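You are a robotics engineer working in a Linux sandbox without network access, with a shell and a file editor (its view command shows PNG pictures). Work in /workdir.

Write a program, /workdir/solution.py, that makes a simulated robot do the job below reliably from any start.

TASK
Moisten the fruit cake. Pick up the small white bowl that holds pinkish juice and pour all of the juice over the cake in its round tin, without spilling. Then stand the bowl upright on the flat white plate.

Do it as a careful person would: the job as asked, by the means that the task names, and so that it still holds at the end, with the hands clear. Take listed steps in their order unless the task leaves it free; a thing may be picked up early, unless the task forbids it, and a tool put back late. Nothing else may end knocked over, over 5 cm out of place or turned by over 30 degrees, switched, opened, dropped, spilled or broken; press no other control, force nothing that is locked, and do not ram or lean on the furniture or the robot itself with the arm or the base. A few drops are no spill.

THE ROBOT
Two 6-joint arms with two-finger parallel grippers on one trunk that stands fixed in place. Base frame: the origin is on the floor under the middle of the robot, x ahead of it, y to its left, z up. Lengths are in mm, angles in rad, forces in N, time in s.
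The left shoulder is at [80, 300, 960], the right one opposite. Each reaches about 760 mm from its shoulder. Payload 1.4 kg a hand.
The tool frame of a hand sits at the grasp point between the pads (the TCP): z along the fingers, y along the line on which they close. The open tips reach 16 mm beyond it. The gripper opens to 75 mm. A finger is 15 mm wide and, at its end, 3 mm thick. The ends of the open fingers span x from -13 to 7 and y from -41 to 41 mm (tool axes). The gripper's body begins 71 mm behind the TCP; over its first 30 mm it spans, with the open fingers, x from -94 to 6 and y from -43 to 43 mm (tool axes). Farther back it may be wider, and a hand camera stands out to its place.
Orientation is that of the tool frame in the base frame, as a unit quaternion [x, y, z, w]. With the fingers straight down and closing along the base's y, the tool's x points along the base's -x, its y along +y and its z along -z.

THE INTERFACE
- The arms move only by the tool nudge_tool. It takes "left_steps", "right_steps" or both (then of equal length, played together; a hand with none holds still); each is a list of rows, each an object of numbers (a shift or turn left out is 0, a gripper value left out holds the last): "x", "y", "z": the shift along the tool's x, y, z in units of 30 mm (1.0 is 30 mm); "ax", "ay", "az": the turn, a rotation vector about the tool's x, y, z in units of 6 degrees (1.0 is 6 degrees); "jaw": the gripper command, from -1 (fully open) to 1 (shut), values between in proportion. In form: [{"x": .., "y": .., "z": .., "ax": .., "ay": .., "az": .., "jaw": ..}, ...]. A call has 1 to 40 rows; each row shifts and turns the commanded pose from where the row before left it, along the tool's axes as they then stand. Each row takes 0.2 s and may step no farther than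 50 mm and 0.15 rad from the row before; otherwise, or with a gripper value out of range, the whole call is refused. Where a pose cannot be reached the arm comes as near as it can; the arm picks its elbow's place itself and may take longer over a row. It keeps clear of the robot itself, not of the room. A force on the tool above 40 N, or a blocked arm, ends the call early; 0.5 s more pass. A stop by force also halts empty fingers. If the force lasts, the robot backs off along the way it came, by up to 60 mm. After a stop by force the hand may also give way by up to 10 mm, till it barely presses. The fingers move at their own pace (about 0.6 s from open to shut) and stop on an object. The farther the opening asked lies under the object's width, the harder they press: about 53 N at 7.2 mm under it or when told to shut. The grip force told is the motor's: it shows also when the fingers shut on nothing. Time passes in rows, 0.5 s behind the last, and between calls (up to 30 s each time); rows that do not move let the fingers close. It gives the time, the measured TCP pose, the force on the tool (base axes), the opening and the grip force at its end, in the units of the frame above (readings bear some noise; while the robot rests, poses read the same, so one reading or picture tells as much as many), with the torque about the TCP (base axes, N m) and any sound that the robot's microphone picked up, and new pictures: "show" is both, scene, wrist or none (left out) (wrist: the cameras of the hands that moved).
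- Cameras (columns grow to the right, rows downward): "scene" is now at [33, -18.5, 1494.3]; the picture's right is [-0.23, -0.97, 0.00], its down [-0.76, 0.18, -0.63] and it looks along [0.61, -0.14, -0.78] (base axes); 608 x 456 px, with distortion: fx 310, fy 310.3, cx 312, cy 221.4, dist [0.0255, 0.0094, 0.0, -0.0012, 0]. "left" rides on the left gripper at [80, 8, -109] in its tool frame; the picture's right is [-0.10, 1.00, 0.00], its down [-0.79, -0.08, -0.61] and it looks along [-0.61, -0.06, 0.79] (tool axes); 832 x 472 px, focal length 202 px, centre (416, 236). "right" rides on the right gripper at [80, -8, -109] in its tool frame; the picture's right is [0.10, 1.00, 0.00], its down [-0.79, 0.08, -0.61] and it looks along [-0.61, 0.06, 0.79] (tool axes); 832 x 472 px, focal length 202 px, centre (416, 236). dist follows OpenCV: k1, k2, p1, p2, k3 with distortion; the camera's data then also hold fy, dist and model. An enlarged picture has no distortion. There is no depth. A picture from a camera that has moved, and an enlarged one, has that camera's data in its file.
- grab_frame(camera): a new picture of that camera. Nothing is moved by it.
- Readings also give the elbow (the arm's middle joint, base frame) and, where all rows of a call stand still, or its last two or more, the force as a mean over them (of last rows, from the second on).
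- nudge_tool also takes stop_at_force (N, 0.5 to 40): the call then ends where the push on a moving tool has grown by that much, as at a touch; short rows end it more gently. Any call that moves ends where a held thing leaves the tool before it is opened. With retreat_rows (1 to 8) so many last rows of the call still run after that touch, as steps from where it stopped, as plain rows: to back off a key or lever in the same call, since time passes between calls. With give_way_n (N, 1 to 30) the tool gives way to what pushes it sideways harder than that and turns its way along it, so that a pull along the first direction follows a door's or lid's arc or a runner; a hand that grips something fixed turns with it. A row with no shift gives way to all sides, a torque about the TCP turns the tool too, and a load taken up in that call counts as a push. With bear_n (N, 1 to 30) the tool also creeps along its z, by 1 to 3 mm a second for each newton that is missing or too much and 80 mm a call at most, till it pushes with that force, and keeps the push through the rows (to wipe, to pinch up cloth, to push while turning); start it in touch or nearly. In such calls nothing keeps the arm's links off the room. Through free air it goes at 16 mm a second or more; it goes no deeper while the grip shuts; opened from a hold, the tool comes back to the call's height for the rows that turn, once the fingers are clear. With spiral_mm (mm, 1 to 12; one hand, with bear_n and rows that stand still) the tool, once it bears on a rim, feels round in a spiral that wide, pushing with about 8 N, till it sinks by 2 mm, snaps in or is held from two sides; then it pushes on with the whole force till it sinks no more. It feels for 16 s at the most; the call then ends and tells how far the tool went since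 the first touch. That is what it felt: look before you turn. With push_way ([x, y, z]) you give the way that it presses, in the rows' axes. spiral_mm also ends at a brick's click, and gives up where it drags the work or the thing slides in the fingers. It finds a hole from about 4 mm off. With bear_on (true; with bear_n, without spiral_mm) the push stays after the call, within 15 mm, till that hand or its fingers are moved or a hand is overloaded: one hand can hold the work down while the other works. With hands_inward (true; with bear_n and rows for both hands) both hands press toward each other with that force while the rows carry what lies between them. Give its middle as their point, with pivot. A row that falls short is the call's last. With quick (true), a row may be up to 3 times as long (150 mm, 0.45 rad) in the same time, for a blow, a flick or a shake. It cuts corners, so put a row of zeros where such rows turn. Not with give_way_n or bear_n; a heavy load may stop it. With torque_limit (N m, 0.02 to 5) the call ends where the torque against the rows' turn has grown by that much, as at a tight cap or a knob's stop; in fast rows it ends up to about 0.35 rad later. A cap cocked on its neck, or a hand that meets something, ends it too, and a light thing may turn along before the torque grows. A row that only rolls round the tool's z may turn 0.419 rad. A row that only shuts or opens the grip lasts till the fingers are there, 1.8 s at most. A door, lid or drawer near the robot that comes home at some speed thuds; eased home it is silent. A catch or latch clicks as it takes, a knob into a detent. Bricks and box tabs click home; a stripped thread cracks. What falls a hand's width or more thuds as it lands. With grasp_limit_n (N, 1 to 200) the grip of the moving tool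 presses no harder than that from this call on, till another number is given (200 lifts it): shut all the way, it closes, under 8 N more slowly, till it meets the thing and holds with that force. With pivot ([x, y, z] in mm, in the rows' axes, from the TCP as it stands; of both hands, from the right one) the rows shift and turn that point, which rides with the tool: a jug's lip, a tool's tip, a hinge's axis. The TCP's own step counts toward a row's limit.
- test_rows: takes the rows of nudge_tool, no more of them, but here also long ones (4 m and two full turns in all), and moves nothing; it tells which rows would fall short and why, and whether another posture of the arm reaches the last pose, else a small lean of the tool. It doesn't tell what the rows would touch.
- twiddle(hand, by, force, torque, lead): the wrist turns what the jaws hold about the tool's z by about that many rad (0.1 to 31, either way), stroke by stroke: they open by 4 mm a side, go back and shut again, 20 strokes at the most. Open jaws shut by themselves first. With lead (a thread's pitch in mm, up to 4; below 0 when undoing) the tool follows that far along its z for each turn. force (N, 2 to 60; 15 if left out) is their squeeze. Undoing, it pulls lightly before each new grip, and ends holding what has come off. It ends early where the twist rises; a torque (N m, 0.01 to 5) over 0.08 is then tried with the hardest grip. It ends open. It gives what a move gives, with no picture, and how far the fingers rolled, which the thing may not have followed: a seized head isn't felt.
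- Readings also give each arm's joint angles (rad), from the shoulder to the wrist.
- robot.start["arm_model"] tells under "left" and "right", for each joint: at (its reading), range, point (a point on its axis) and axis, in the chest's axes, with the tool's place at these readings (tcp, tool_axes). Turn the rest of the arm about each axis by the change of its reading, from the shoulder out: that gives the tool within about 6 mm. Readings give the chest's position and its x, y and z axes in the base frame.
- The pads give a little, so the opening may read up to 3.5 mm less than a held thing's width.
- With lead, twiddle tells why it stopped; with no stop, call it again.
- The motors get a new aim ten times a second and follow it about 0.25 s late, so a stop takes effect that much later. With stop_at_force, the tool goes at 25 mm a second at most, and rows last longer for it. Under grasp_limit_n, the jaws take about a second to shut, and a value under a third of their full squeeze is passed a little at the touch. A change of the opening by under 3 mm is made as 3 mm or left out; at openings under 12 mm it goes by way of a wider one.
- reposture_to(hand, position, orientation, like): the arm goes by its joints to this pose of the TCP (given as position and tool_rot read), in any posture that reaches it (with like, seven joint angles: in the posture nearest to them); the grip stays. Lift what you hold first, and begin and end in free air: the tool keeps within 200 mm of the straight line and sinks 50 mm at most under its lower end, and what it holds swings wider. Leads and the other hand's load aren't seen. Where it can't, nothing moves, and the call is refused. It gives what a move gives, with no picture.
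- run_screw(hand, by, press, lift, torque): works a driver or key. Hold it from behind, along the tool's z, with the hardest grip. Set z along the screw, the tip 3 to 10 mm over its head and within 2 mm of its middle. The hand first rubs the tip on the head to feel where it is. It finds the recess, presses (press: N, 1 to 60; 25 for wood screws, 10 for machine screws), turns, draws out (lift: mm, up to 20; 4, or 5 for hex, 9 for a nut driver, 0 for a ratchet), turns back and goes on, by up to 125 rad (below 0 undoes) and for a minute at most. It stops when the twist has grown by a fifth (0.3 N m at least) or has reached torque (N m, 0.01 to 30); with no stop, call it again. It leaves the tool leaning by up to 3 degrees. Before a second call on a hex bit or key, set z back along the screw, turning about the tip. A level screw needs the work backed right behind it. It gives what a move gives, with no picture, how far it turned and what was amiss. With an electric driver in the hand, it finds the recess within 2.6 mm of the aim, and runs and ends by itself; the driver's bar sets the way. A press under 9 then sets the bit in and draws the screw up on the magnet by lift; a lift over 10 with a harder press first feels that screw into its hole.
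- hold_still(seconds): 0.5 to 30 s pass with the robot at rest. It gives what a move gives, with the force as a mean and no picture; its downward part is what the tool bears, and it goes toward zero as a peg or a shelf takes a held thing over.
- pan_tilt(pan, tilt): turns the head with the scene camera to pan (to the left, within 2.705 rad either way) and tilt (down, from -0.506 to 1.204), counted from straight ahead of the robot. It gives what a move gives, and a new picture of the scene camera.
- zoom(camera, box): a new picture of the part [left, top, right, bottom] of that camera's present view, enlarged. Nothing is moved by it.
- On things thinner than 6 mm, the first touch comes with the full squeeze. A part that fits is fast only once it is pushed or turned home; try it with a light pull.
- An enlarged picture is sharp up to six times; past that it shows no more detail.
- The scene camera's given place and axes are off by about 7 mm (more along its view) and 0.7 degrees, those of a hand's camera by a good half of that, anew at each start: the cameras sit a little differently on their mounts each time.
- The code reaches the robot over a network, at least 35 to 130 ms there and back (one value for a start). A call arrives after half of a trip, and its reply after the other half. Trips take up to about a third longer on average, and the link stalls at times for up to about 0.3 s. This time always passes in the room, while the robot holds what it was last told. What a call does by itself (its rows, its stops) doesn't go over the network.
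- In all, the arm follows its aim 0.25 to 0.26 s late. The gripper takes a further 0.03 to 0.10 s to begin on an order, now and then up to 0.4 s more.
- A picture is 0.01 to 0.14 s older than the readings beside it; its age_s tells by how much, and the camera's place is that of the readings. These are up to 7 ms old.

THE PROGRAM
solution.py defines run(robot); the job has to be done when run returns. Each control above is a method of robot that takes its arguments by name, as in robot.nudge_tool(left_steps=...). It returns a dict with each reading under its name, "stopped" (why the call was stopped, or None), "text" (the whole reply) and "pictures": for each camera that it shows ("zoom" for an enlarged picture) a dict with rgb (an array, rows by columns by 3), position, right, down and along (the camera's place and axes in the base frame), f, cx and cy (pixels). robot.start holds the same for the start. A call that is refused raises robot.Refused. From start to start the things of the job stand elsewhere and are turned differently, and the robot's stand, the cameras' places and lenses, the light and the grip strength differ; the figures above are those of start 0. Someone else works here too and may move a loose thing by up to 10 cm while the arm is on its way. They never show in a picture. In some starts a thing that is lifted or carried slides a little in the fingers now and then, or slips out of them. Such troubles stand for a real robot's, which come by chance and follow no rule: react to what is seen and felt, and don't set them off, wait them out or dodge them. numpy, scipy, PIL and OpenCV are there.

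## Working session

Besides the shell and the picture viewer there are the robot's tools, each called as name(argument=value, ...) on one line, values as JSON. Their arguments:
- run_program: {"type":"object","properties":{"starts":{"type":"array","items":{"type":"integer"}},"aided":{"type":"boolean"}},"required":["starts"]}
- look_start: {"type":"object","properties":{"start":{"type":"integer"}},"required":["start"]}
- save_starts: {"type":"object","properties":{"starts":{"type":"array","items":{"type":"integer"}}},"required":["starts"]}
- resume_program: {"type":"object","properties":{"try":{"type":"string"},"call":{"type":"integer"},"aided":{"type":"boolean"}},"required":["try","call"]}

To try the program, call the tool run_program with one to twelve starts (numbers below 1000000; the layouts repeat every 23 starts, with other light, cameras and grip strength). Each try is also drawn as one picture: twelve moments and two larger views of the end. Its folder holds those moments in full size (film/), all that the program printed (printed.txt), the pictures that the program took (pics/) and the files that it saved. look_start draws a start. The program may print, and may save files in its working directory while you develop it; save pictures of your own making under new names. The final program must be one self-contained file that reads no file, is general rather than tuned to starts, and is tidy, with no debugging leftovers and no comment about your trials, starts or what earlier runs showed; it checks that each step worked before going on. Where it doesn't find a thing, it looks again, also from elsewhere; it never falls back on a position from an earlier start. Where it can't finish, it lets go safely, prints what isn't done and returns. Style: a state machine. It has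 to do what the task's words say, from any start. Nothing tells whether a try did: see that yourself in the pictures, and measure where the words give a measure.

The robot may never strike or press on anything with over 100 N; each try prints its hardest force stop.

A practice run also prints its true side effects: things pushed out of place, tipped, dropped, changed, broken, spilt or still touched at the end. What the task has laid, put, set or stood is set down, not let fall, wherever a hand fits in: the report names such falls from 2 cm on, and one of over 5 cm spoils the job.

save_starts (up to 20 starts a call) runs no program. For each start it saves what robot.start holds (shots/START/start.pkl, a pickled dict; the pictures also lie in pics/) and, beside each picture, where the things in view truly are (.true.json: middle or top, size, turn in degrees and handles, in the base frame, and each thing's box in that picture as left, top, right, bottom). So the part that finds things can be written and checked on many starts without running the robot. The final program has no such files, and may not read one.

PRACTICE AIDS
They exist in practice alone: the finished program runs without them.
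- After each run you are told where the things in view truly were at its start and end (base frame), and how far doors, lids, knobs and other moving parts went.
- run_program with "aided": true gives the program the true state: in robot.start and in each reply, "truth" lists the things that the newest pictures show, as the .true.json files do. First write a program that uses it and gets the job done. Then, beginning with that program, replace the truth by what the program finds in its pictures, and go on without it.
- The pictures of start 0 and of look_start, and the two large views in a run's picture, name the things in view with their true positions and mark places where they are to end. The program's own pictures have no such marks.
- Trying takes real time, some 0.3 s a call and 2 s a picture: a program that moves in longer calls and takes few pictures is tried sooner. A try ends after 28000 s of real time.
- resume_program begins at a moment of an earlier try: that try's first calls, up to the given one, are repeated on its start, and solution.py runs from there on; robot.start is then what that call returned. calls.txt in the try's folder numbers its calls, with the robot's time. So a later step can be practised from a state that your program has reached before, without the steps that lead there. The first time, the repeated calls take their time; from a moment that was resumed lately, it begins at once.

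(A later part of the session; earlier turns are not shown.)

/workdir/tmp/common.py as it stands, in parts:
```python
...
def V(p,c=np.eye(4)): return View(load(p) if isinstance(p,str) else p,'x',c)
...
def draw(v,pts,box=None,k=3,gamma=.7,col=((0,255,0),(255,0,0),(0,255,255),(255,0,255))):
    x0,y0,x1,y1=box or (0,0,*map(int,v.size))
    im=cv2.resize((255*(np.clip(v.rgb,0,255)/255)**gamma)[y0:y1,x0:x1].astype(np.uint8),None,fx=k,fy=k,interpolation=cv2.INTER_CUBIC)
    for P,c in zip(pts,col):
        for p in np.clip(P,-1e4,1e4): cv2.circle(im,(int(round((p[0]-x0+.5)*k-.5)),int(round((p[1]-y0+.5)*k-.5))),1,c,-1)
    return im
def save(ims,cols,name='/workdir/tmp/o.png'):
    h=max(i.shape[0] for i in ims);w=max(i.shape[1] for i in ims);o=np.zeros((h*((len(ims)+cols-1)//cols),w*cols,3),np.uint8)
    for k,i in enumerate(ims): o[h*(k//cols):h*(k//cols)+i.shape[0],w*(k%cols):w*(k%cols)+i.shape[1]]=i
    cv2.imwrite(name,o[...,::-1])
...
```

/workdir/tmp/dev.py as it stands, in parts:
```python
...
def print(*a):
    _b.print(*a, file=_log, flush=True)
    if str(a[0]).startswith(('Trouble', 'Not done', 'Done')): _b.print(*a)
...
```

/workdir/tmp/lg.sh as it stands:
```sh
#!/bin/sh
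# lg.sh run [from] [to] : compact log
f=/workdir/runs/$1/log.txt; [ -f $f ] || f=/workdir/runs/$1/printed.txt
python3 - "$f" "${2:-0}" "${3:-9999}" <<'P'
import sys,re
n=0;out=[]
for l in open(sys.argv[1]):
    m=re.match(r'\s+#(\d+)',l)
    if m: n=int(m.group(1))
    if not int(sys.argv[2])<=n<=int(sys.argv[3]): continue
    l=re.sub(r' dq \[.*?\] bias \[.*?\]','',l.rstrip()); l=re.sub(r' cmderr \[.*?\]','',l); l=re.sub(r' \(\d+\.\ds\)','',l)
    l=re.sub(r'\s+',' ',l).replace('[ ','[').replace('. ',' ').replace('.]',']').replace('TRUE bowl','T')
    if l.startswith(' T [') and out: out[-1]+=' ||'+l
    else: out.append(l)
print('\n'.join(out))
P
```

run_program(starts=[200,201,202,203,205,206,207,209,210,211,212,213], aided=true)

```text
start 200: the program ran to its end; ended at 129 s after 52 calls; force stops 0; side effects: none; picture: runs/021_start200/film.png
truly, at the start (base frame, mm): small bowl middle [492.0, -52.0, 925.0], turned -175.0 degrees; cake tin middle [480.0, -285.0, 937.0], turned -13.0 degrees; plate top [432.0, 178.0, 906.0], turned -177.0 degrees; teaspoon middle [430.0, 399.0, 906.0], turned -90.0 degrees; side plate middle [432.0, 178.0, 910.0], turned -177.0 degrees; fruit cake middle [480.0, -284.0, 930.0]; top drawer middle [532.0, 400.0, 779.0], slid to 0.0 (shut 0.0, open 475.0); pastry brush middle [662.0, 105.0, 906.0], turned 4.0 degrees
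truly, at the end (base frame, mm): small bowl middle [434.0, 186.0, 931.0], turned -146.0 degrees; cake tin middle [480.0, -285.0, 937.0], turned -13.0 degrees; plate top [432.0, 178.0, 906.0], turned -177.0 degrees; teaspoon middle [430.0, 399.0, 906.0], turned -90.0 degrees; fruit cake middle [480.0, -284.0, 930.0]
truly, parts that move: top drawer slides from 0 (shut) to 475 (open) mm: 0 at the start, 0 to 0 on the way, 0 at the end; left middle cupboard door turns from 0 (shut) to 108 (open) degrees: 0 at the start, 0 to 0 on the way, 0 at the end; second drawer slides from 0 (shut) to 475 (open) mm: 0 at the start, 0 to 0 on the way, 0 at the end
Done: the juice is on the cake and the bowl stands on the plate.

start 201: the program ran to its end; ended at 129 s after 52 calls; force stops 0; side effects: none; picture: runs/021_start201/film.png
truly, at the start (base frame, mm): small bowl middle [491.0, -1.0, 925.0], turned 3.0 degrees; cake tin middle [491.0, -262.0, 937.0], turned 12.0 degrees; plate top [405.0, 198.0, 906.0], turned 166.0 degrees; side plate middle [405.0, 198.0, 910.0], turned 166.0 degrees; teaspoon middle [430.0, 449.0, 906.0], turned -90.0 degrees; fruit cake middle [491.0, -261.0, 930.0]; top drawer middle [532.0, 450.0, 779.0], slid to 0.0 (shut 0.0, open 475.0); pastry brush middle [662.0, 155.0, 906.0], turned 4.0 degrees
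truly, at the end (base frame, mm): small bowl middle [408.0, 214.0, 931.0], turned 42.0 degrees; cake tin middle [491.0, -262.0, 937.0], turned 12.0 degrees; plate top [405.0, 198.0, 906.0], turned 166.0 degrees; teaspoon middle [430.0, 449.0, 906.0], turned -90.0 degrees
truly, parts that move: top drawer slides from 0 (shut) to 475 (open) mm: 0 at the start, 0 to 0 on the way, 0 at the end; left middle cupboard door turns from 0 (shut) to 108 (open) degrees: 0 at the start, 0 to 0 on the way, 0 at the end; second drawer slides from 0 (shut) to 475 (open) mm: 0 at the start, 0 to 0 on the way, 0 at the end
Done: the juice is on the cake and the bowl stands on the plate.

start 202: the program ran to its end; ended at 136 s after 53 calls; force stops 0; side effects: none; picture: runs/021_start202/film.png
truly, at the start (base frame, mm): small bowl middle [493.0, 9.0, 925.0], turned -95.0 degrees; cake tin middle [396.0, -273.0, 937.0], turned 87.0 degrees; plate top [396.0, 228.0, 906.0], turned 98.0 degrees; side plate middle [396.0, 228.0, 910.0], turned 98.0 degrees; teaspoon middle [430.0, 450.0, 906.0], turned -90.0 degrees; fruit cake middle [393.0, -274.0, 930.0]; top drawer middle [532.0, 450.0, 779.0], slid to 0.0 (shut 0.0, open 475.0); pastry brush middle [662.0, 155.0, 906.0], turned 4.0 degrees
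truly, at the end (base frame, mm): small bowl middle [398.0, 236.0, 931.0], turned -72.0 degrees; cake tin middle [396.0, -273.0, 937.0], turned 87.0 degrees; plate top [396.0, 228.0, 906.0], turned 98.0 degrees; teaspoon middle [430.0, 450.0, 906.0], turned -90.0 degrees; fruit cake middle [393.0, -274.0, 930.0]; side plate middle [396.0, 228.0, 910.0], turned 98.0 degrees; top drawer middle [532.0, 450.0, 779.0], slid to 0.0 (shut 0.0, open 475.0)
truly, parts that move: top drawer slides from 0 (shut) to 475 (open) mm: 0 at the start, 0 to 0 on the way, 0 at the end; left middle cupboard door turns from 0 (shut) to 108 (open) degrees: 0 at the start, 0 to 0 on the way, 0 at the end; second drawer slides from 0 (shut) to 475 (open) mm: 0 at the start, 0 to 0 on the way, 0 at the end
Done: the juice is on the cake and the bowl stands on the plate.

start 203: the program ran to its end; ended at 135 s after 55 calls; force stops 0; side effects: none; picture: runs/021_start203/film.png
truly, at the start (base frame, mm): small bowl middle [637.0, 58.0, 925.0], turned 6.0 degrees; cake tin middle [594.0, -201.0, 937.0], turned -118.0 degrees; plate top [398.0, 183.0, 906.0], turned 152.0 degrees; side plate middle [398.0, 183.0, 910.0], turned 152.0 degrees; teaspoon middle [430.0, 449.0, 906.0], turned -90.0 degrees; top drawer middle [532.0, 450.0, 779.0], slid to 0.0 (shut 0.0, open 475.0); pastry brush middle [662.0, 155.0, 906.0], turned 4.0 degrees; fruit cake middle [595.0, -201.0, 930.0]
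truly, at the end (base frame, mm): small bowl middle [403.0, 188.0, 931.0], turned 24.0 degrees; cake tin middle [594.0, -201.0, 937.0], turned -118.0 degrees; plate top [398.0, 183.0, 906.0], turned 152.0 degrees; teaspoon middle [430.0, 449.0, 906.0], turned -90.0 degrees
truly, parts that move: top drawer slides from 0 (shut) to 475 (open) mm: 0 at the start, 0 to 0 on the way, 0 at the end; second drawer slides from 0 (shut) to 475 (open) mm: 0 at the start, 0 to 0 on the way, 0 at the end
Done: the juice is on the cake and the bowl stands on the plate.

start 205: the program ran to its end; ended at 127 s after 51 calls; force stops 0; side effects: none; picture: runs/021_start205/film.png
truly, at the start (base frame, mm): small bowl middle [530.0, 20.0, 925.0], turned -90.0 degrees; cake tin middle [497.0, -186.0, 937.0], turned -82.0 degrees; plate top [450.0, 200.0, 906.0], turned -90.0 degrees; side plate middle [450.0, 200.0, 910.0], turned -90.0 degrees; teaspoon middle [430.0, 449.0, 906.0], turned -90.0 degrees; top drawer middle [532.0, 450.0, 779.0], slid to 0.0 (shut 0.0, open 475.0); fruit cake middle [498.0, -186.0, 930.0]; pastry brush middle [662.0, 155.0, 906.0], turned 4.0 degrees
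truly, at the end (base frame, mm): small bowl middle [449.0, 210.0, 931.0], turned -57.0 degrees; cake tin middle [497.0, -186.0, 937.0], turned -82.0 degrees; plate top [450.0, 200.0, 906.0], turned -90.0 degrees; teaspoon middle [430.0, 449.0, 906.0], turned -90.0 degrees
truly, parts that move: top drawer slides from 0 (shut) to 475 (open) mm: 0 at the start, 0 to 0 on the way, 0 at the end; second drawer slides from 0 (shut) to 475 (open) mm: 0 at the start, 0 to 0 on the way, 0 at the end
Done: the juice is on the cake and the bowl stands on the plate.

start 206: the program ran to its end; ended at 132 s after 51 calls; force stops 0; side effects: none; picture: runs/021_start206/film.png
truly, at the start (base frame, mm): small bowl middle [645.0, 17.0, 925.0], turned 43.0 degrees; cake tin middle [497.0, -258.0, 937.0], turned 86.0 degrees; plate top [427.0, 242.0, 906.0], turned -175.0 degrees; side plate middle [427.0, 242.0, 910.0], turned -175.0 degrees; teaspoon middle [430.0, 449.0, 906.0], turned -90.0 degrees; fruit cake middle [496.0, -258.0, 930.0]; top drawer middle [532.0, 450.0, 779.0], slid to 0.0 (shut 0.0, open 475.0); pastry brush middle [662.0, 155.0, 906.0], turned 4.0 degrees
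truly, at the end (base frame, mm): small bowl middle [437.0, 273.0, 931.0], turned 83.0 degrees; cake tin middle [497.0, -258.0, 937.0], turned 86.0 degrees; plate top [427.0, 242.0, 906.0], turned -175.0 degrees; teaspoon middle [430.0, 449.0, 906.0], turned -90.0 degrees; fruit cake middle [496.0, -258.0, 930.0]
truly, parts that move: top drawer slides from 0 (shut) to 475 (open) mm: 0 at the start, 0 to 0 on the way, 0 at the end; second drawer slides from 0 (shut) to 475 (open) mm: 0 at the start, 0 to 0 on the way, 0 at the end
Done: the juice is on the cake and the bowl stands on the plate.

start 207: the program ran to its end; ended at 126 s after 52 calls; force stops 0; side effects: none; picture: runs/021_start207/film.png
truly, at the start (base frame, mm): small bowl middle [483.0, -22.0, 925.0], turned -94.0 degrees; cake tin middle [567.0, -279.0, 937.0], turned -58.0 degrees; plate top [427.0, 159.0, 906.0], turned 174.0 degrees; teaspoon middle [430.0, 399.0, 906.0], turned -90.0 degrees; side plate middle [427.0, 159.0, 910.0], turned 174.0 degrees; top drawer middle [532.0, 400.0, 779.0], slid to 0.0 (shut 0.0, open 475.0); fruit cake middle [568.0, -278.0, 930.0]; pastry brush middle [662.0, 105.0, 906.0], turned 4.0 degrees
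truly, at the end (base frame, mm): small bowl middle [426.0, 169.0, 931.0], turned -90.0 degrees; cake tin middle [567.0, -279.0, 937.0], turned -58.0 degrees; plate top [427.0, 159.0, 906.0], turned 174.0 degrees; teaspoon middle [430.0, 399.0, 906.0], turned -90.0 degrees
truly, parts that move: top drawer slides from 0 (shut) to 475 (open) mm: 0 at the start, 0 to 0 on the way, 0 at the end; second drawer slides from 0 (shut) to 475 (open) mm: 0 at the start, 0 to 0 on the way, 0 at the end
Done: the juice is on the cake and the bowl stands on the plate.

start 209: the program ran to its end; ended at 134 s after 51 calls; force stops 0; side effects: none; picture: runs/021_start209/film.png
truly, at the start (base frame, mm): small bowl middle [659.0, 58.0, 925.0], turned -179.0 degrees; cake tin middle [447.0, -200.0, 937.0], turned -97.0 degrees; plate top [454.0, 231.0, 906.0], turned 111.0 degrees; side plate middle [454.0, 231.0, 910.0], turned 111.0 degrees; fruit cake middle [448.0, -200.0, 930.0]; teaspoon middle [480.0, 499.0, 906.0], turned -90.0 degrees; top drawer middle [582.0, 500.0, 779.0], slid to 0.0 (shut 0.0, open 475.0); right middle cupboard door middle [384.0, -249.0, 511.0], turned to 0.0 degrees (shut 0.0, open 108.0); pastry brush middle [712.0, 205.0, 906.0], turned 4.0 degrees; left middle cupboard door middle [384.0, 49.0, 511.0], turned to 0.0 degrees (shut 0.0, open 108.0); right cupboard drawer middle [582.0, -700.0, 779.0], slid to 0.0 (shut 0.0, open 475.0)
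truly, at the end (base frame, mm): small bowl middle [455.0, 233.0, 931.0], turned -174.0 degrees; cake tin middle [447.0, -200.0, 937.0], turned -97.0 degrees; plate top [454.0, 231.0, 906.0], turned 111.0 degrees; teaspoon middle [480.0, 499.0, 906.0], turned -90.0 degrees
truly, parts that move: top drawer slides from 0 (shut) to 475 (open) mm: 0 at the start, 0 to 0 on the way, 0 at the end; right middle cupboard door turns from 0 (shut) to 108 (open) degrees: 0 at the start, 0 to 0 on the way, 0 at the end; left middle cupboard door turns from 0 (shut) to 108 (open) degrees: 0 at the start, 0 to 0 on the way, 0 at the end; right cupboard drawer slides from 0 (shut) to 475 (open) mm: 0 at the start, 0 to 0 on the way, 0 at the end; second drawer slides from 0 (shut) to 475 (open) mm: 0 at the start, 0 to 0 on the way, 0 at the end
Done: the juice is on the cake and the bowl stands on the plate.

start 210: the program ran to its end; ended at 127 s after 54 calls; force stops 0; side effects: none; picture: runs/021_start210/film.png
truly, at the start (base frame, mm): small bowl middle [461.0, -9.0, 925.0], turned 162.0 degrees; cake tin middle [408.0, -244.0, 937.0], turned -91.0 degrees; plate top [403.0, 191.0, 906.0], turned -96.0 degrees; side plate middle [403.0, 191.0, 910.0], turned -96.0 degrees; teaspoon middle [430.0, 399.0, 906.0], turned -90.0 degrees; fruit cake middle [409.0, -244.0, 930.0]; top drawer middle [532.0, 400.0, 779.0], slid to 0.0 (shut 0.0, open 475.0); pastry brush middle [662.0, 105.0, 906.0], turned 4.0 degrees
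truly, at the end (base frame, mm): small bowl middle [406.0, 208.0, 931.0], turned -156.0 degrees; cake tin middle [408.0, -244.0, 937.0], turned -91.0 degrees; plate top [403.0, 191.0, 906.0], turned -96.0 degrees; teaspoon middle [430.0, 399.0, 906.0], turned -90.0 degrees; fruit cake middle [409.0, -244.0, 930.0]
truly, parts that move: top drawer slides from 0 (shut) to 475 (open) mm: 0 at the start, 0 to 0 on the way, 0 at the end; left middle cupboard door turns from 0 (shut) to 108 (open) degrees: 0 at the start, 0 to 0 on the way, 0 at the end; second drawer slides from 0 (shut) to 475 (open) mm: 0 at the start, 0 to 0 on the way, 0 at the end
Done: the juice is on the cake and the bowl stands on the plate.

start 211: the program ran to its end; ended at 127 s after 50 calls; force stops 0; side effects: none; picture: runs/021_start211/film.png
truly, at the start (base frame, mm): small bowl middle [530.0, -30.0, 925.0], turned -90.0 degrees; cake tin middle [533.0, -265.0, 937.0], turned -53.0 degrees; plate top [421.0, 162.0, 906.0], turned -78.0 degrees; teaspoon middle [430.0, 399.0, 906.0], turned -90.0 degrees; side plate middle [421.0, 162.0, 910.0], turned -78.0 degrees; top drawer middle [532.0, 400.0, 779.0], slid to 0.0 (shut 0.0, open 475.0); fruit cake middle [533.0, -264.0, 930.0]; pastry brush middle [662.0, 105.0, 906.0], turned 4.0 degrees
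truly, at the end (base frame, mm): small bowl middle [427.0, 169.0, 931.0], turned -62.0 degrees; cake tin middle [533.0, -265.0, 937.0], turned -53.0 degrees; plate top [421.0, 162.0, 906.0], turned -78.0 degrees; teaspoon middle [430.0, 399.0, 906.0], turned -90.0 degrees; fruit cake middle [533.0, -264.0, 930.0]
truly, parts that move: top drawer slides from 0 (shut) to 475 (open) mm: 0 at the start, 0 to 0 on the way, 0 at the end; second drawer slides from 0 (shut) to 475 (open) mm: 0 at the start, 0 to 0 on the way, 0 at the end
Done: the juice is on the cake and the bowl stands on the plate.

start 212: the program ran to its end; ended at 132 s after 51 calls; force stops 0; side effects: none; picture: runs/021_start212/film.png
truly, at the start (base frame, mm): small bowl middle [634.0, 24.0, 925.0], turned -92.0 degrees; cake tin middle [699.0, -240.0, 937.0], turned 146.0 degrees; plate top [482.0, 248.0, 906.0], turned -177.0 degrees; side plate middle [482.0, 248.0, 910.0], turned -177.0 degrees; teaspoon middle [480.0, 449.0, 906.0], turned -90.0 degrees; top drawer middle [582.0, 450.0, 779.0], slid to 0.0 (shut 0.0, open 475.0); right middle cupboard door middle [384.0, -299.0, 511.0], turned to 0.0 degrees (shut 0.0, open 108.0); fruit cake middle [699.0, -241.0, 930.0]; second drawer middle [582.0, 450.0, 635.0], slid to 0.0 (shut 0.0, open 475.0); pastry brush middle [712.0, 155.0, 906.0], turned 4.0 degrees
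truly, at the end (base frame, mm): small bowl middle [494.0, 241.0, 931.0], turned -81.0 degrees; cake tin middle [699.0, -240.0, 937.0], turned 146.0 degrees; plate top [482.0, 248.0, 906.0], turned -177.0 degrees; teaspoon middle [480.0, 449.0, 906.0], turned -90.0 degrees
truly, parts that move: top drawer slides from 0 (shut) to 475 (open) mm: 0 at the start, 0 to 0 on the way, 0 at the end; right middle cupboard door turns from 0 (shut) to 108 (open) degrees: 0 at the start, 0 to 0 on the way, 0 at the end; second drawer slides from 0 (shut) to 475 (open) mm: 0 at the start, 0 to 0 on the way, 0 at the end
Done: the juice is on the cake and the bowl stands on the plate.

start 213: the program ran to its end; ended at 129 s after 50 calls; force stops 0; side effects: none; picture: runs/021_start213/film.png
truly, at the start (base frame, mm): small bowl middle [536.0, 125.0, 925.0], turned -12.0 degrees; cake tin middle [520.0, -125.0, 937.0], turned 67.0 degrees; plate top [550.0, 300.0, 906.0], turned -90.0 degrees; side plate middle [550.0, 300.0, 910.0], turned -90.0 degrees; fruit cake middle [519.0, -125.0, 930.0]; teaspoon middle [530.0, 549.0, 906.0], turned -90.0 degrees; right middle cupboard door middle [434.0, -199.0, 511.0], turned to 0.0 degrees (shut 0.0, open 108.0); top drawer middle [632.0, 550.0, 779.0], slid to 0.0 (shut 0.0, open 475.0); left middle cupboard door middle [434.0, 99.0, 511.0], turned to 0.0 degrees (shut 0.0, open 108.0)
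truly, at the end (base frame, mm): small bowl middle [558.0, 302.0, 931.0], turned 7.0 degrees; cake tin middle [520.0, -125.0, 937.0], turned 67.0 degrees; plate top [550.0, 300.0, 906.0], turned -90.0 degrees; teaspoon middle [530.0, 549.0, 906.0], turned -90.0 degrees
truly, parts that move: right middle cupboard door turns from 0 (shut) to 108 (open) degrees: 0 at the start, 0 to 0 on the way, 0 at the end; top drawer slides from 0 (shut) to 475 (open) mm: 0 at the start, 0 to 0 on the way, 0 at the end; left middle cupboard door turns from 0 (shut) to 108 (open) degrees: 0 at the start, 0 to 0 on the way, 0 at the end; second drawer slides from 0 (shut) to 475 (open) mm: 0 at the start, 0 to 0 on the way, 0 at the end
Done: the juice is on the cake and the bowl stands on the plate.
```

```bash
cd /workdir; sh tmp/lg.sh 021_start206 10 | cut -c1-200; grep -l "MOVED\|Trouble" runs/021*/log.txt
```

```text
 #10 r 1r t=24.1 at [539.7 -13.2 1044.4] spare 31 w 44.0 F 8
 seek_ring: R52 [644 28.6 968.5] off [-2.2 17.9 21 ] tilt [-2.4 -3.7] sup 1.00
 twist [-1.9 4 0 ] -14.2 middle [640.6 23.5 947.5]
 best_plan: right finger -1 lean 46 skew 0 yaw 150 pours True cost 0.60
== aim
 #11 r 10r t=28.7 at [570.7 23 1024.3] spare 41 w 44.0 F 2
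 #12 r 4r t=30.1 at [571.4 25 1015.6] spare 41 w 44.0 F 4
 #13 r 1r t=30.9 at [571.4 25 1015.6] spare 41 w 44.0 F 3
 seek_ring: R52 [639.5 22.8 948.8] off [-1.1 -0.7 1.3] tilt [0.7 -0.4] sup 1.00
 twist [-2.6 3.6 0 ] -16.3 middle [640.3 22.4 947.5]
 best_plan: right finger -1 lean 46 skew 0 yaw 150 pours True cost 0.60
== take
 #14 r 12r t=35.1 at [597.4 44.1 930.9] spare 43 w 44.0 F 8
 #15 r 2r t=36.1 at [600.8 47 936.4] spare 41 w 44.0 F 11
 #16 r 6r t=40.5 at [601.1 47.7 936.4] spare 41 w 6.1 F 4 || T [648 19 925] tilt 1
 #17 r 6r t=42.3 at [600.9 47 936.4] spare 41 w 5.4 F 7 || T [647 19 925] tilt 1
== lift
 #18 r 17r t=46.3 at [598.7 47.9 961.3] spare 33 w 5.4 F 4 || T [645 19 947] tilt 0 | est [639.1 24.7 949.6] tilt 1
 #19 r 9r t=48.8 at [574.4 26.6 1040.5] spare 23 w 5.4 F 7 || T [619 0 1026] tilt 0 | est [614.6 3.3 1028.6] tilt 1
== carry_to_cake
 #20 r 27r t=54.8 at [515.3 -150.6 1056.7] spare 34 w 5.0 F 14 || T [509 -201 1050] tilt 3 | est [504.3 -195.1 1042.7] tilt 4
 #21 r 8r t=57.0 at [515.1 -153.1 1051.5] spare 28 w 5.0 F 6 || T [508 -206 1047] tilt 1 | est [503 -199 1037.2] tilt 1
 #22 r 1r t=57.8 at [515.2 -153.3 1051.3] spare 28 w 5.0 F 1 || T [508 -206 1047] tilt 1 | est [503.1 -199.2 1037 ] tilt 1
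 still_there: True R118 off [6.5 1.9 -7.6] flat [-1.4 11.6 0 ] sup 0.87
== pour
 #23 r 2r t=59.1 at [515.6 -153.7 1049.7] spare 27 w 5.0 F 11 || T [508 -207 1045] tilt 2 | est [503.2 -199.7 1035.9] tilt 0
 #24 r 32r t=66.1 at [508.2 -190 1087.3] spare 106 w 4.7 F 8 || T [509 -210 1041] tilt 50 | est [501.9 -207.9 1041.5] tilt 52
 #25 r 32r t=73.3 at [495.5 -262.4 1115 ] spare 209 w 4.7 F 2 || T [517 -239 1070] tilt 98 | est [501.2 -242.6 1069.9] tilt 99
 #26 hold_still {'seconds': 2.5} t=76.4 || T [517 -239 1070] tilt 98 | est [501.2 -242.6 1069.9] tilt 99
 #27 r 26r t=82.2 at [514.8 -153.4 1055 ] spare 26 w 4.6 F 7 || T [512 -209 1051] tilt 6 | est [502.4 -200 1038.9] tilt 1
== inspect
 #28 pan_tilt {'pan': 0.0, 'tilt': 0.85} t=83.3 || T [512 -209 1051] tilt 6 | est [502.4 -200.2 1038.2] tilt 2
 best_showing: [591.8 -200.6 1073.2] tilt 25
 #29 r 19r t=87.8 at [587.6 -152.1 1049 ] spare 122 w 4.6 F 6 || T [615 -199 1053] tilt 30 | est [603.1 -200.9 1045.8] tilt 24
 #30 r 6r t=89.7 at [585.2 -154.4 1054.2] spare 128 w 4.6 F 5 || T [614 -201 1057] tilt 30 | est [601.7 -202.8 1050.6] tilt 24
 #31 zoom {'camera': 'scene', 'box': [341, 130, 442, 206]} t=None || T [614 -201 1057] tilt 30 | est [601.7 -202.8 1050.6] tilt 24
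 seek_ring: R52 [617.3 -205.3 1065.9] off [24.6 -5.4 -5.7] tilt [-25.9 2.8] sup 0.50
 juice_share: 0.000 wall 0.72
== carry_to_plate
 #32 r 20r t=95.5 at [321.7 159.6 1056.4] spare 83 w 4.2 F 12 || T [383 158 1042] tilt 10 | est [370.4 154.9 1040.9] tilt 1
 #33 r 4r t=96.9 at [317.4 164.8 1054.6] spare 81 w 4.2 F 5 || T [379 164 1040] tilt 10 | est [367.1 160.9 1036.4] tilt 0
 #34 r 1r t=97.7 at [317.4 164.8 1054.6] spare 81 w 4.2 F 6 || T [379 164 1040] tilt 10 | est [367.1 160.9 1036.4] tilt 0
 seek_ring: R98 [418.1 251.8 921.9] off [-3.9 -1.1 1.9] tilt [-0.3 -0.4] sup 1.00
 twist [-2.5 4.1 0 ] -17.1 middle [417.4 250.8 920 ]
== set_down
 #35 r 9r t=100.9 at [348.3 227.7 1055.8] spare 27 w 4.1 F 11 || T [412 231 1038] tilt 14 | est [398.1 224.2 1038.1] tilt 1
 #36 r 7r t=102.9 at [363.4 250.1 1006.2] spare 30 w 4.1 F 6 || T [425 254 989] tilt 14 | est [413.5 246.2 987.9] tilt 1
 #37 r 4r t=104.3 at [365.4 249.7 998.7] spare 32 w 4.1 F 6 || T [427 254 981] tilt 13 | est [415.4 245.6 980.2] tilt 0
 #38 r 1r t=105.2 at [365.4 249.7 998.8] spare 31 w 4.1 F 6 || T [427 254 981] tilt 13 | est [415.4 245.6 980.3] tilt 0
 still_there: True R98 off [0.2 0.7 -0.2] flat [0 0.4 0 ] sup 1.00
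 #39 r 7r t=107.5 at [367.4 256.4 971.4] spare 36 w 4.1 F 1 || T [430 260 953] tilt 13 | est [417.4 252.3 952.8] tilt 0
 #40 r 4r t=108.9 at [367.7 256.8 961.2] spare 40 w 4.1 F 2 || T [430 260 943] tilt 13 | est [417.7 252.7 942.6] tilt 0
 #41 r 2r t=109.9 at [367.4 256.7 957 ] spare 42 w 4.1 F 3 || T [430 260 939] tilt 13 | est [417.4 252.5 938.4] tilt 0
 #42 r 2r t=110.9 at [367.3 256.8 953.2] spare 43 w 4.1 F 2 || T [430 260 935] tilt 13 | est [417.3 252.7 934.6] tilt 0
 #43 r 2r t=112.0 at [368.4 258.2 953 ] spare 44 w 4.1 F 2 || T [431 262 935] tilt 13 | est [418.5 254.2 934.6] tilt 0
 #44 r 2r t=113.0 at [370 260.1 952.6] spare 45 w 4.1 F 3 || T [433 264 935] tilt 14 | est [420.2 256.3 934.5] tilt 1
 #45 r 2r t=114.0 at [371.4 262.3 952.1] spare 46 w 4.1 F 5 || T [435 266 936] tilt 15 | est [421.8 258.8 934.5] tilt 2
== let_go
 #46 r 6r t=116.0 at [371.9 262 951.9] spare 46 w 44.2 F 2 || T [437 273 931] tilt 0
 #47 r 12r t=119.1 at [366.8 250 1016.3] spare 33 w 44.2 F 2
== survey
 #48 r 7r t=121.1 at [356.8 233.4 1049 ] spare 30 w 44.2 F 3
 #49 r 28r t=127.3 at [272.8 -561.3 1143.2] spare 187 w 75.0 F 3
 #50 pan_tilt {'pan': 0.0, 'tilt': 0.85} t=128.4
 seek_ring: R118 [489.8 -253.1 972.5] off [-10.2 6.9 -2.5] tilt [-0.1 0 ] sup 1.00
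 find_plate: [422.5 253.5 920 ]
 #51 zoom {'camera': 'scene', 'box': [161, 208, 267, 286]} t=None
 seek_ring: R52 [432.8 282.6 954.9] off [11.6 24.4 -2.5] tilt [0.8 -0.2] sup 1.00
 juice_share: 0.000 wall 1.00
Done: the juice is on the cake and the bowl stands on the plate.
```

View /workdir/runs/021_start206/film.png

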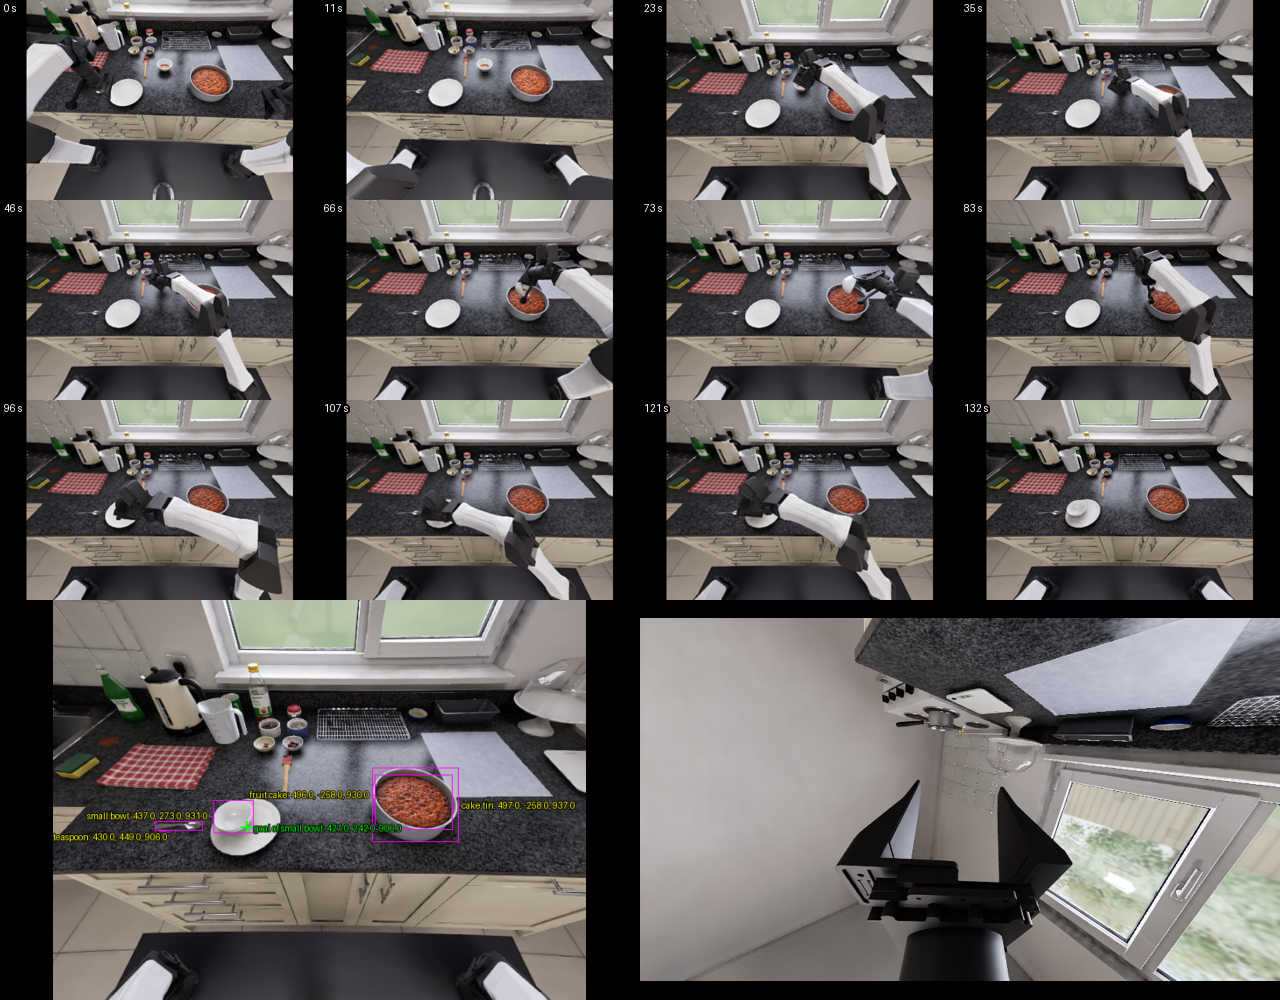

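```bash
cd /workdir; cat tmp/t14.py; cat tmp/common.py; cat tmp/rings.py; ls runs/021_start206/pics | head -50
```

```text
exec(open('/workdir/tmp/common.py').read())
ims=[]
L=['runs/018_start37/pics/028_left.png']
for run in ('017_start37','017_start14'):
    L+= [p for p in sorted(glob.glob(f'runs/{run}/pics/*_left.png'))][4:5]
print(L)
for path in L:
    p=load(path);T=tool_of(p,1);v=V(p,inv(T))   # view in the tool frame
    best=[]
    for dl in range(0,50,5):
      for depth in (-6,-3,0,3):
        g=wall_grip(rad(63),1); g=pose(g[:3,3]+depth*DOWN_WALL,wall_grip(rad(63-dl),1)[:3,:3]); B=inv(g)
        r=fit_ring(v,B[:3,3],BOWL_RIM,(4.,.1),6.,B[:3,2]); best.append((r.support,dl,depth,r))
    s,dl,depth,r=max(best,key=lambda b:b[0])
    n=r.normal; y=np.array([0,1,0.])
    # express tool in the bowl's frame
    rad_dir=-(r.middle-(r.middle@n)*n); x=unit(rad_dir); Bw=pose(r.middle,np.c_[x,np.cross(n,x),n]); G=inv(Bw)
    print(path,s,dl,depth,'tcp in bowl',G[:3,3],'y',G[:3,1].round(2).tolist(),'z',G[:3,2].round(2).tolist(),'lean',np.degrees(np.arccos(G[:3,2]@DOWN_WALL)))
    for l in (63,40,33): g=wall_grip(rad(l),1);print('  model',l,g[:3,3],g[:3,1].round(2).tolist(),g[:3,2].round(2).tolist())
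    ims.append(draw(v,[v.project(r.middle+circle(52,90)@righting(n))],(330,60,650,300),2))
save(ims,3)
import json,time,pickle,sys,glob,os
exec(''.join(open(n).read() for n in sorted(glob.glob('/workdir/src/[a-f]_*.py'))))
np.set_printoptions(precision=1,suppress=True,linewidth=200)
def load(path):
    p=json.load(open(path.replace('.png','.json')));p['rgb']=cv2.imread(path)[...,::-1].copy();return p
def V(p,c=np.eye(4)): return View(load(p) if isinstance(p,str) else p,'x',c)
def truth(i): return {t['name']:np.array(t.get('centre',t.get('top'))) for t in json.load(open(f'/workdir/shots/{i}/pics/000_scene.true.json'))['things']}
def start(i): return pickle.load(open(f'/workdir/shots/{i}/start.pkl','rb'))
def tool_of(p,side=-1):
    A=np.array([p[k] for k in('right','down','along')]).T
    s=-side
    c=np.array([[0.10*s,1.00,0.0],[-0.79,0.08*s,-0.61],[-0.61,0.06*s,0.79]]).T
    u,_,vt=np.linalg.svd(c);c=u@vt
    R=A@c.T
    return pose(np.array(p['position'])-R@[80,8*side,-109],R)
def draw(v,pts,box=None,k=3,gamma=.7,col=((0,255,0),(255,0,0),(0,255,255),(255,0,255))):
    x0,y0,x1,y1=box or (0,0,*map(int,v.size))
    im=cv2.resize((255*(np.clip(v.rgb,0,255)/255)**gamma)[y0:y1,x0:x1].astype(np.uint8),None,fx=k,fy=k,interpolation=cv2.INTER_CUBIC)
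    for P,c in zip(pts,col):
        for p in np.clip(P,-1e4,1e4): cv2.circle(im,(int(round((p[0]-x0+.5)*k-.5)),int(round((p[1]-y0+.5)*k-.5))),1,c,-1)
    return im
def save(ims,cols,name='/workdir/tmp/o.png'):
    h=max(i.shape[0] for i in ims);w=max(i.shape[1] for i in ims);o=np.zeros((h*((len(ims)+cols-1)//cols),w*cols,3),np.uint8)
    for k,i in enumerate(ims): o[h*(k//cols):h*(k//cols)+i.shape[0],w*(k%cols):w*(k%cols)+i.shape[1]]=i
    cv2.imwrite(name,o[...,::-1])
class FakeRobot:
    def __init__(s,i): s.start=start(i)
def views(run):
    """records of views.pkl with .view attached (matched to pics in order)"""
    d=f'/workdir/runs/{run}'
    vs=pickle.load(open(d+'/views.pkl','rb'))
    pics=[p for p in sorted(glob.glob(d+'/pics/*.png')) if not os.path.basename(p).startswith('000')]
    js=[json.load(open(p.replace('.png','.json'))) for p in pics]
    for v in vs:
        if 'pos' in v:
            k=int(np.argmin([norm(np.array(j['position'])-v['pos'])+abs(j['f']-v['f'])+norm(np.array(j['along'])-v['along'])*100+(1e-6*abs(i-v['k'])) for i,j in enumerate(js)]))
            v['pic']=pics[k]
    return vs,pics
exec(open('/workdir/tmp/common.py').read())
ims=[]
for a in sys.argv[1:]:
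    run,n=a.split(':');vs,pics=views(run)
    for v in vs:
        if v['kind'] in('ring','still') and v['n']==int(n):
            w=V(v['pic'],v['correction'])
            P=w.project(v['middle']+circle(v['radius'],120)@righting(v['normal']))
            c=P.mean(0);h=max(np.ptp(P[:,0])*.75,np.ptp(P[:,1])*1.0,70)
            box=[int(x) for x in np.r_[np.maximum(c-[h,.75*h],0),np.minimum(c+[h,.75*h],w.size)]]
            im=draw(w,[P,w.project(v['guess']+circle(v['radius'],40))],box,k=600/(box[2]-box[0]))
            cv2.putText(im,a,(5,20),0,.6,(255,255,0),2); ims.append(im); print(a,'camera',w.position,'dist',norm(w.position-v['middle']).round(),v['middle'])
save(ims,min(3,len(ims)))
000_left.json
000_left.png
000_right.json
000_right.png
000_scene.json
000_scene.png
004_left.json
004_left.png
008_right.json
008_right.png
009_scene.json
009_scene.png
010_zoom.json
010_zoom.png
013_right.json
013_right.png
017_right.json
017_right.png
030_right.json
030_right.png
039_scene.json
039_scene.png
043_zoom.json
043_zoom.png
047_right.json
047_right.png
052_right.json
052_right.png
067_scene.json
067_scene.png
068_zoom.json
068_zoom.png
```

```bash
cd /workdir; cat > tmp/t16.py <<'E'
exec(open('/workdir/tmp/common.py').read())
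ims=[]
for p in ['021_start206/pics/030_right.png','021_start206/pics/047_right.png','021_start206/pics/052_right.png']:
    v=V('runs/'+p); ims.append(draw(v,[],(216,40,616,340),1.6))
for r in ['020_start43']:
    for p in sorted(glob.glob(f'runs/{r}/pics/*_right.png'))[-3:]:
        v=V(p); ims.append(draw(v,[],(216,40,616,340),1.6)); print(p)
save(ims,3)
E
python3 tmp/t16.py
```

```text
runs/020_start43/pics/000_right.png
runs/020_start43/pics/008_right.png
```

View /workdir/tmp/o.png

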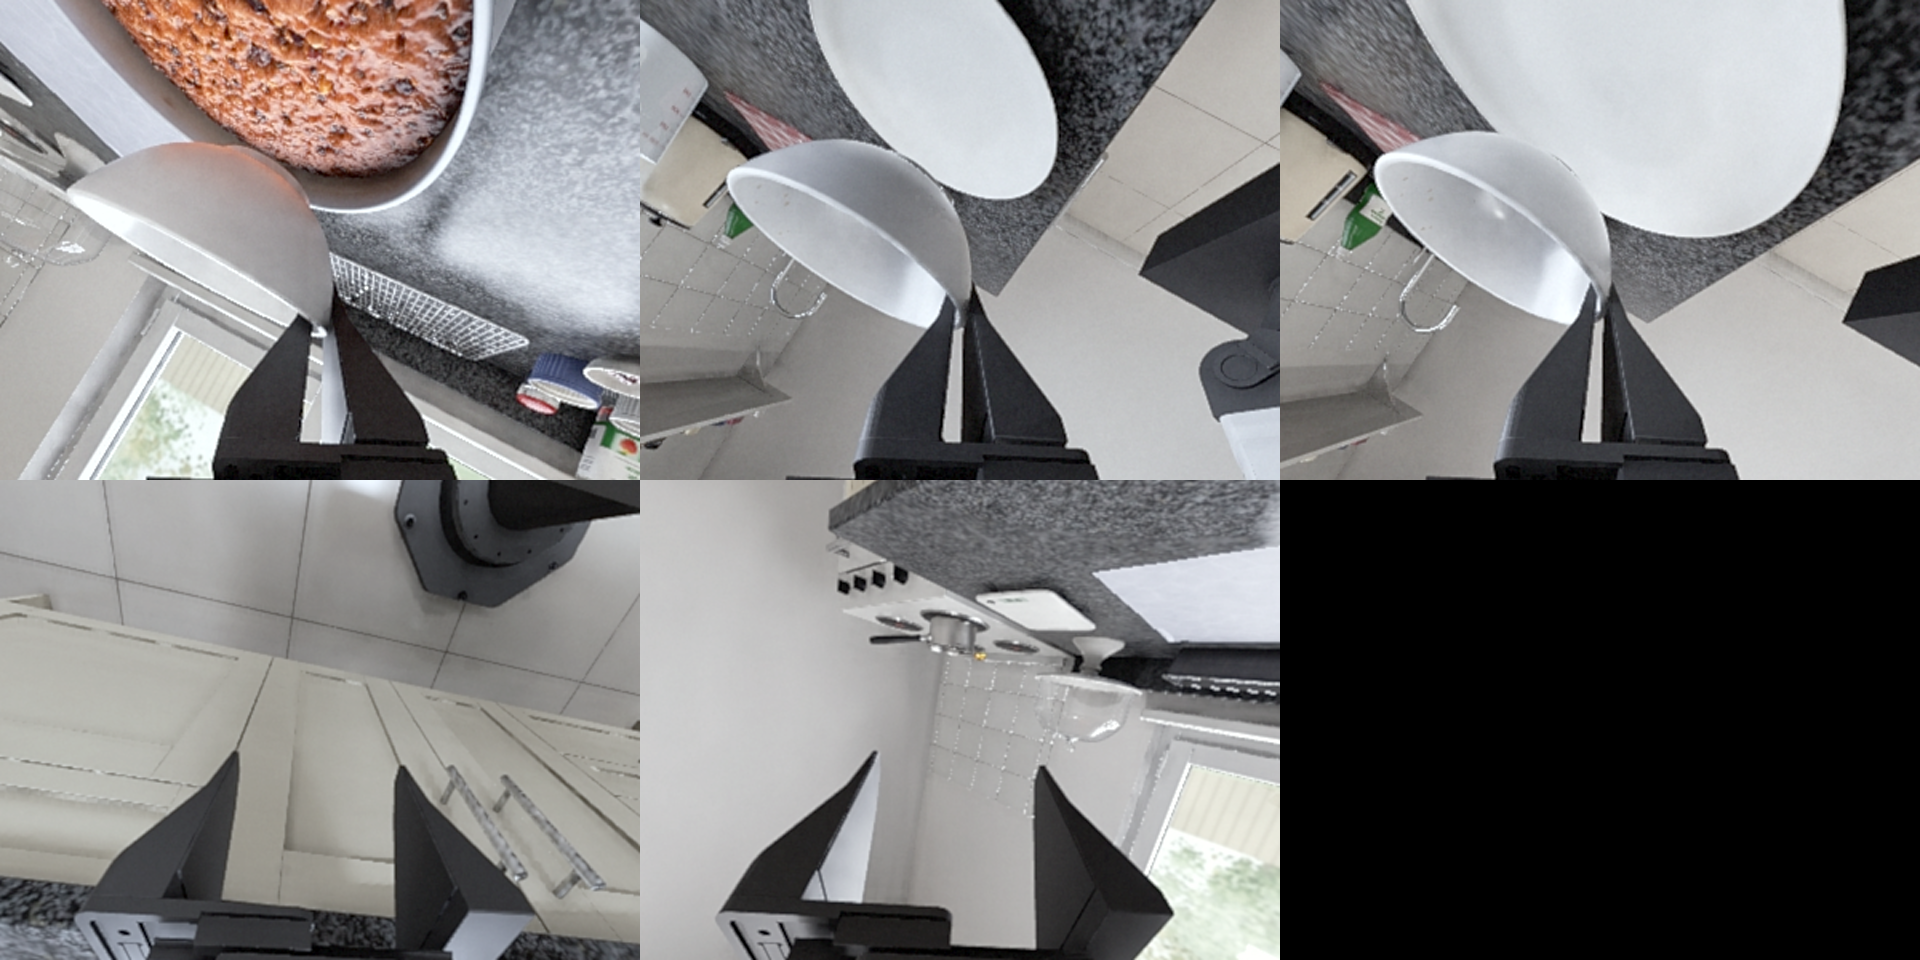

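```bash
cd /workdir; grep -n "either_way" -r src src_v1 src_v2 old tmp/*.py | head -20; grep -n "def " src_v1/c_see.py | head -60; ls tmp
```

```text
src/c_see.py:147:def fit_edges(view, outline, start, spread, reaches, either_way=False):
src/c_see.py:150:    The picture darkens along the normals, unless `either_way`. `spread` tells how far each
src/c_see.py:162:        fall = np.abs(fall) if either_way else np.maximum(fall, 0)
src_v1/c_see.py:142:def fit_edges(view, outline, start, spread, reaches, either_way=False):
src_v1/c_see.py:145:    The picture darkens along the normals, unless `either_way`. `spread` tells how far each
src_v1/c_see.py:157:        fall = np.abs(fall) if either_way else np.maximum(fall, 0)
src_v2/c_see.py:143:def fit_edges(view, outline, start, spread, reaches, either_way=False):
src_v2/c_see.py:146:    The picture darkens along the normals, unless `either_way`. `spread` tells how far each
src_v2/c_see.py:158:        fall = np.abs(fall) if either_way else np.maximum(fall, 0)
old/src1/d_see.py:104:def fit_edges(view, outline, start, spread, reaches, either_way=False):
old/src1/d_see.py:107:    The picture darkens along the normals, unless `either_way`. `spread` tells how far each
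old/src1/d_see.py:118:        fall = np.abs(fall) if either_way else np.maximum(fall, 0)
30:    def __init__(self, picture, camera, correction):
48:    def project(self, points):
58:    def scale(self, points):
62:    def ignore(self, points):
68:    def keep_ridges(self, width):
75:    def shows(self, pixels):
78:    def colours(self, points):
81:    def smooth(self, blur):
84:    def slopes(self, blur):
89:    def box(self, point, radius):
95:    def at_height(self, points, height):
101:def sample(image, pixels):
111:def outward(loop):
119:def edge_match(slopes, loops):
127:def ring_scores(view, middles, rim, blur, normal=UP):
133:def peaks(points, scores, distance, count):
142:def fit_edges(view, outline, start, spread, reaches, either_way=False):
164:        def misfit(trial):
174:def fit_ring(view, middle, rim, spread, reach, normal=UP):
178:    def tilted(values):
181:    def outline(values):
194:def seek_ring(view, middle, rim, search, rise, tilt, normal=UP):
206:def juicy(colours, least):
212:def grey(colours):
216:def whiteness(view):
221:def work_area(height, step):
227:def find_tin(view, middles, rise, tilt):
239:def find_plate(view):
254:def white_wall(view, ring):
262:def bowl_guesses(view, count):
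272:def juice_share(view, ring):
277:def find_clutter(view, bowl, tin, plate):
287:def mount_error(view, tool, opening):
302:    def misfit(error):
310:def bowl_silhouette(view, bowl):
319:def fit_held_bowl(view, tool, grip):
323:    def bowl_at(values):
326:    def match(values, slopes):
332:    def refined(values):
336:            def outline(trial):
cal0.py
cal1.py
cal10.py
cal11.py
cal12.py
cal2.py
cal3.py
cal4.py
cal5.py
cal6.py
cal7.py
cal8.py
cal9.py
circ.py
common.py
dev.py
dev_v1.py
exp1.py
h1.py
held.py
kin0.py
lg.sh
o.png
obs.pkl
obs2.pkl
obs3.pkl
prof.py
prof2.py
reach.py
rings.py
sheet.py
sheet0.png
sheet18.png
sheet27.png
sheet36.png
sheet9.png
summ.py
t1.py
t10.py
t11.py
t12.py
t13.py
t14.py
t15.py
t16.py
t2.py
t20.py
t3.py
t4.py
t5.py
t6.py
t7.py
t8.py
t9.py
v1.py
v2.py
ws.sh
x17.py
```

```bash
cd /workdir; sed -n 305,360p src_v1/c_see.py; grep -n -B3 -A12 "fit_held_bowl" src_v1/f_job.py; cat tmp/held.py
```

```text
    fit = least_squares(misfit, np.zeros(3))
    return fit.x if fit.cost < 15.0 else None


def bowl_silhouette(view, bowl):
    """Evenly spaced points (bowl's frame) of the bowl's outline in this view."""
    pixels = view.project(carried(bowl, BOWL_POINTS))
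    hull = cv2.convexHull(pixels.astype(np.float32), returnPoints=False)[:, 0]
    hull = np.r_[hull, hull[0]]
    way = np.r_[0, np.cumsum(norm(np.diff(pixels[hull], axis=0), axis=1))]
    return interpolate(np.linspace(0, way[-1], 100, endpoint=False), way, BOWL_POINTS[hull])


def fit_held_bowl(view, tool, grip):
    """The grip as it truly is, from the held bowl's outline: (tool in bowl's frame, support)."""
    coarse, fine = view.slopes(2.0), view.slopes(1.0)

    def bowl_at(values):
        return tool @ pose(values[:3], turn(values[3:], 1.0)) @ inv(grip)

    def match(values, slopes):
        loop = view.project(carried(bowl_at(values), bowl_silhouette(view, bowl_at(values))))
        within = norm(sample(fine, loop - 7.0 * outward(loop)), axis=-1)
        return (np.abs(edge_match(slopes, loop)).mean() - np.mean(within**2 / (within**2 + 0.003))
                - 0.003 * norm(values[:3]) - 0.1 * norm(values[3:]))

    def refined(values):
        for reaches in ([6.0, 4.0], [3.0, 2.5]):
            points = bowl_silhouette(view, bowl_at(values))

            def outline(trial):
                pixels = view.project(carried(bowl_at(trial), points))
                return pixels, outward(pixels)

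            values, support = fit_edges(view, outline, values,
                                        np.array([2.0, 1.0, 2.0, 0.03, 0.06, 0.03]), reaches, True)
        return values, support

    slides = np.array([[x, 0, z, 0, twist, 0] for twist, x, z in product(
        rad(np.arange(-24, 25, 4)), np.arange(-21, 13, 3), np.arange(-24, 7, 3))])
    guesses = peaks(slides, [match(values, coarse) for values in slides], 4.0, 3)
    values, support = max(map(refined, guesses), key=lambda fit: match(fit[0], fine))
    return inv(bowl_at(values)) @ tool, support
295-        if not WALL_WIDTHS[0] < self.arm.opening < WALL_WIDTHS[1]:
296-            self.held = None
297-            raise Trouble("the bowl's wall is not between the fingers")
298:        grip, support = fit_held_bowl(view, self.arm.tool, self.plan.grip)
299-        slide = inv(self.held) @ grip
300-        if support > 0.55 and (norm(slide[:3, 3]) > 9.0 or norm(rotation_vector(slide)) > rad(9)):
301-            self.held = grip
302-        view.ignore(carried(self.bowl, BOWL_POINTS))
303-        return view
304-
305-    def carry(self, bowl):
306-        self.arm.go(sweep(self.arm, self.bowl, bowl)[1:] @ self.held,
307-                    1.5 * CAREFUL if self.empty else CAREFUL, 7.0)
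308-
309-    def look_from(self, bowl, name, find):
310-        """Carry the bowl to this pose and find a thing from there, or else from farther off."""
exec(open('/workdir/tmp/common.py').read())
vs,pics=views(sys.argv[1])
ims=[]
for v in vs:
    if v['kind']=='held':
        w=V(v['pic'],v['correction'])
        b0=v['tool']@inv(v['grip']);b1=v['tool']@inv(v['fit'])
        c=w.project(b0[:3,3]).astype(int); x0=int(np.clip(c[0]-150,0,532)); y0=int(np.clip(c[1]-140,0,232))
        im=draw(w,[w.project(carried(b0,bowl_silhouette(w,b0)))[::2],w.project(carried(b1,bowl_silhouette(w,b1)))[::2]],(x0,y0,x0+300,y0+240),k=2)
        cv2.putText(im,f"#{v['n']}",(5,25),0,.8,(255,255,0),2); ims.append(im)
save(ims[:9],3)
```

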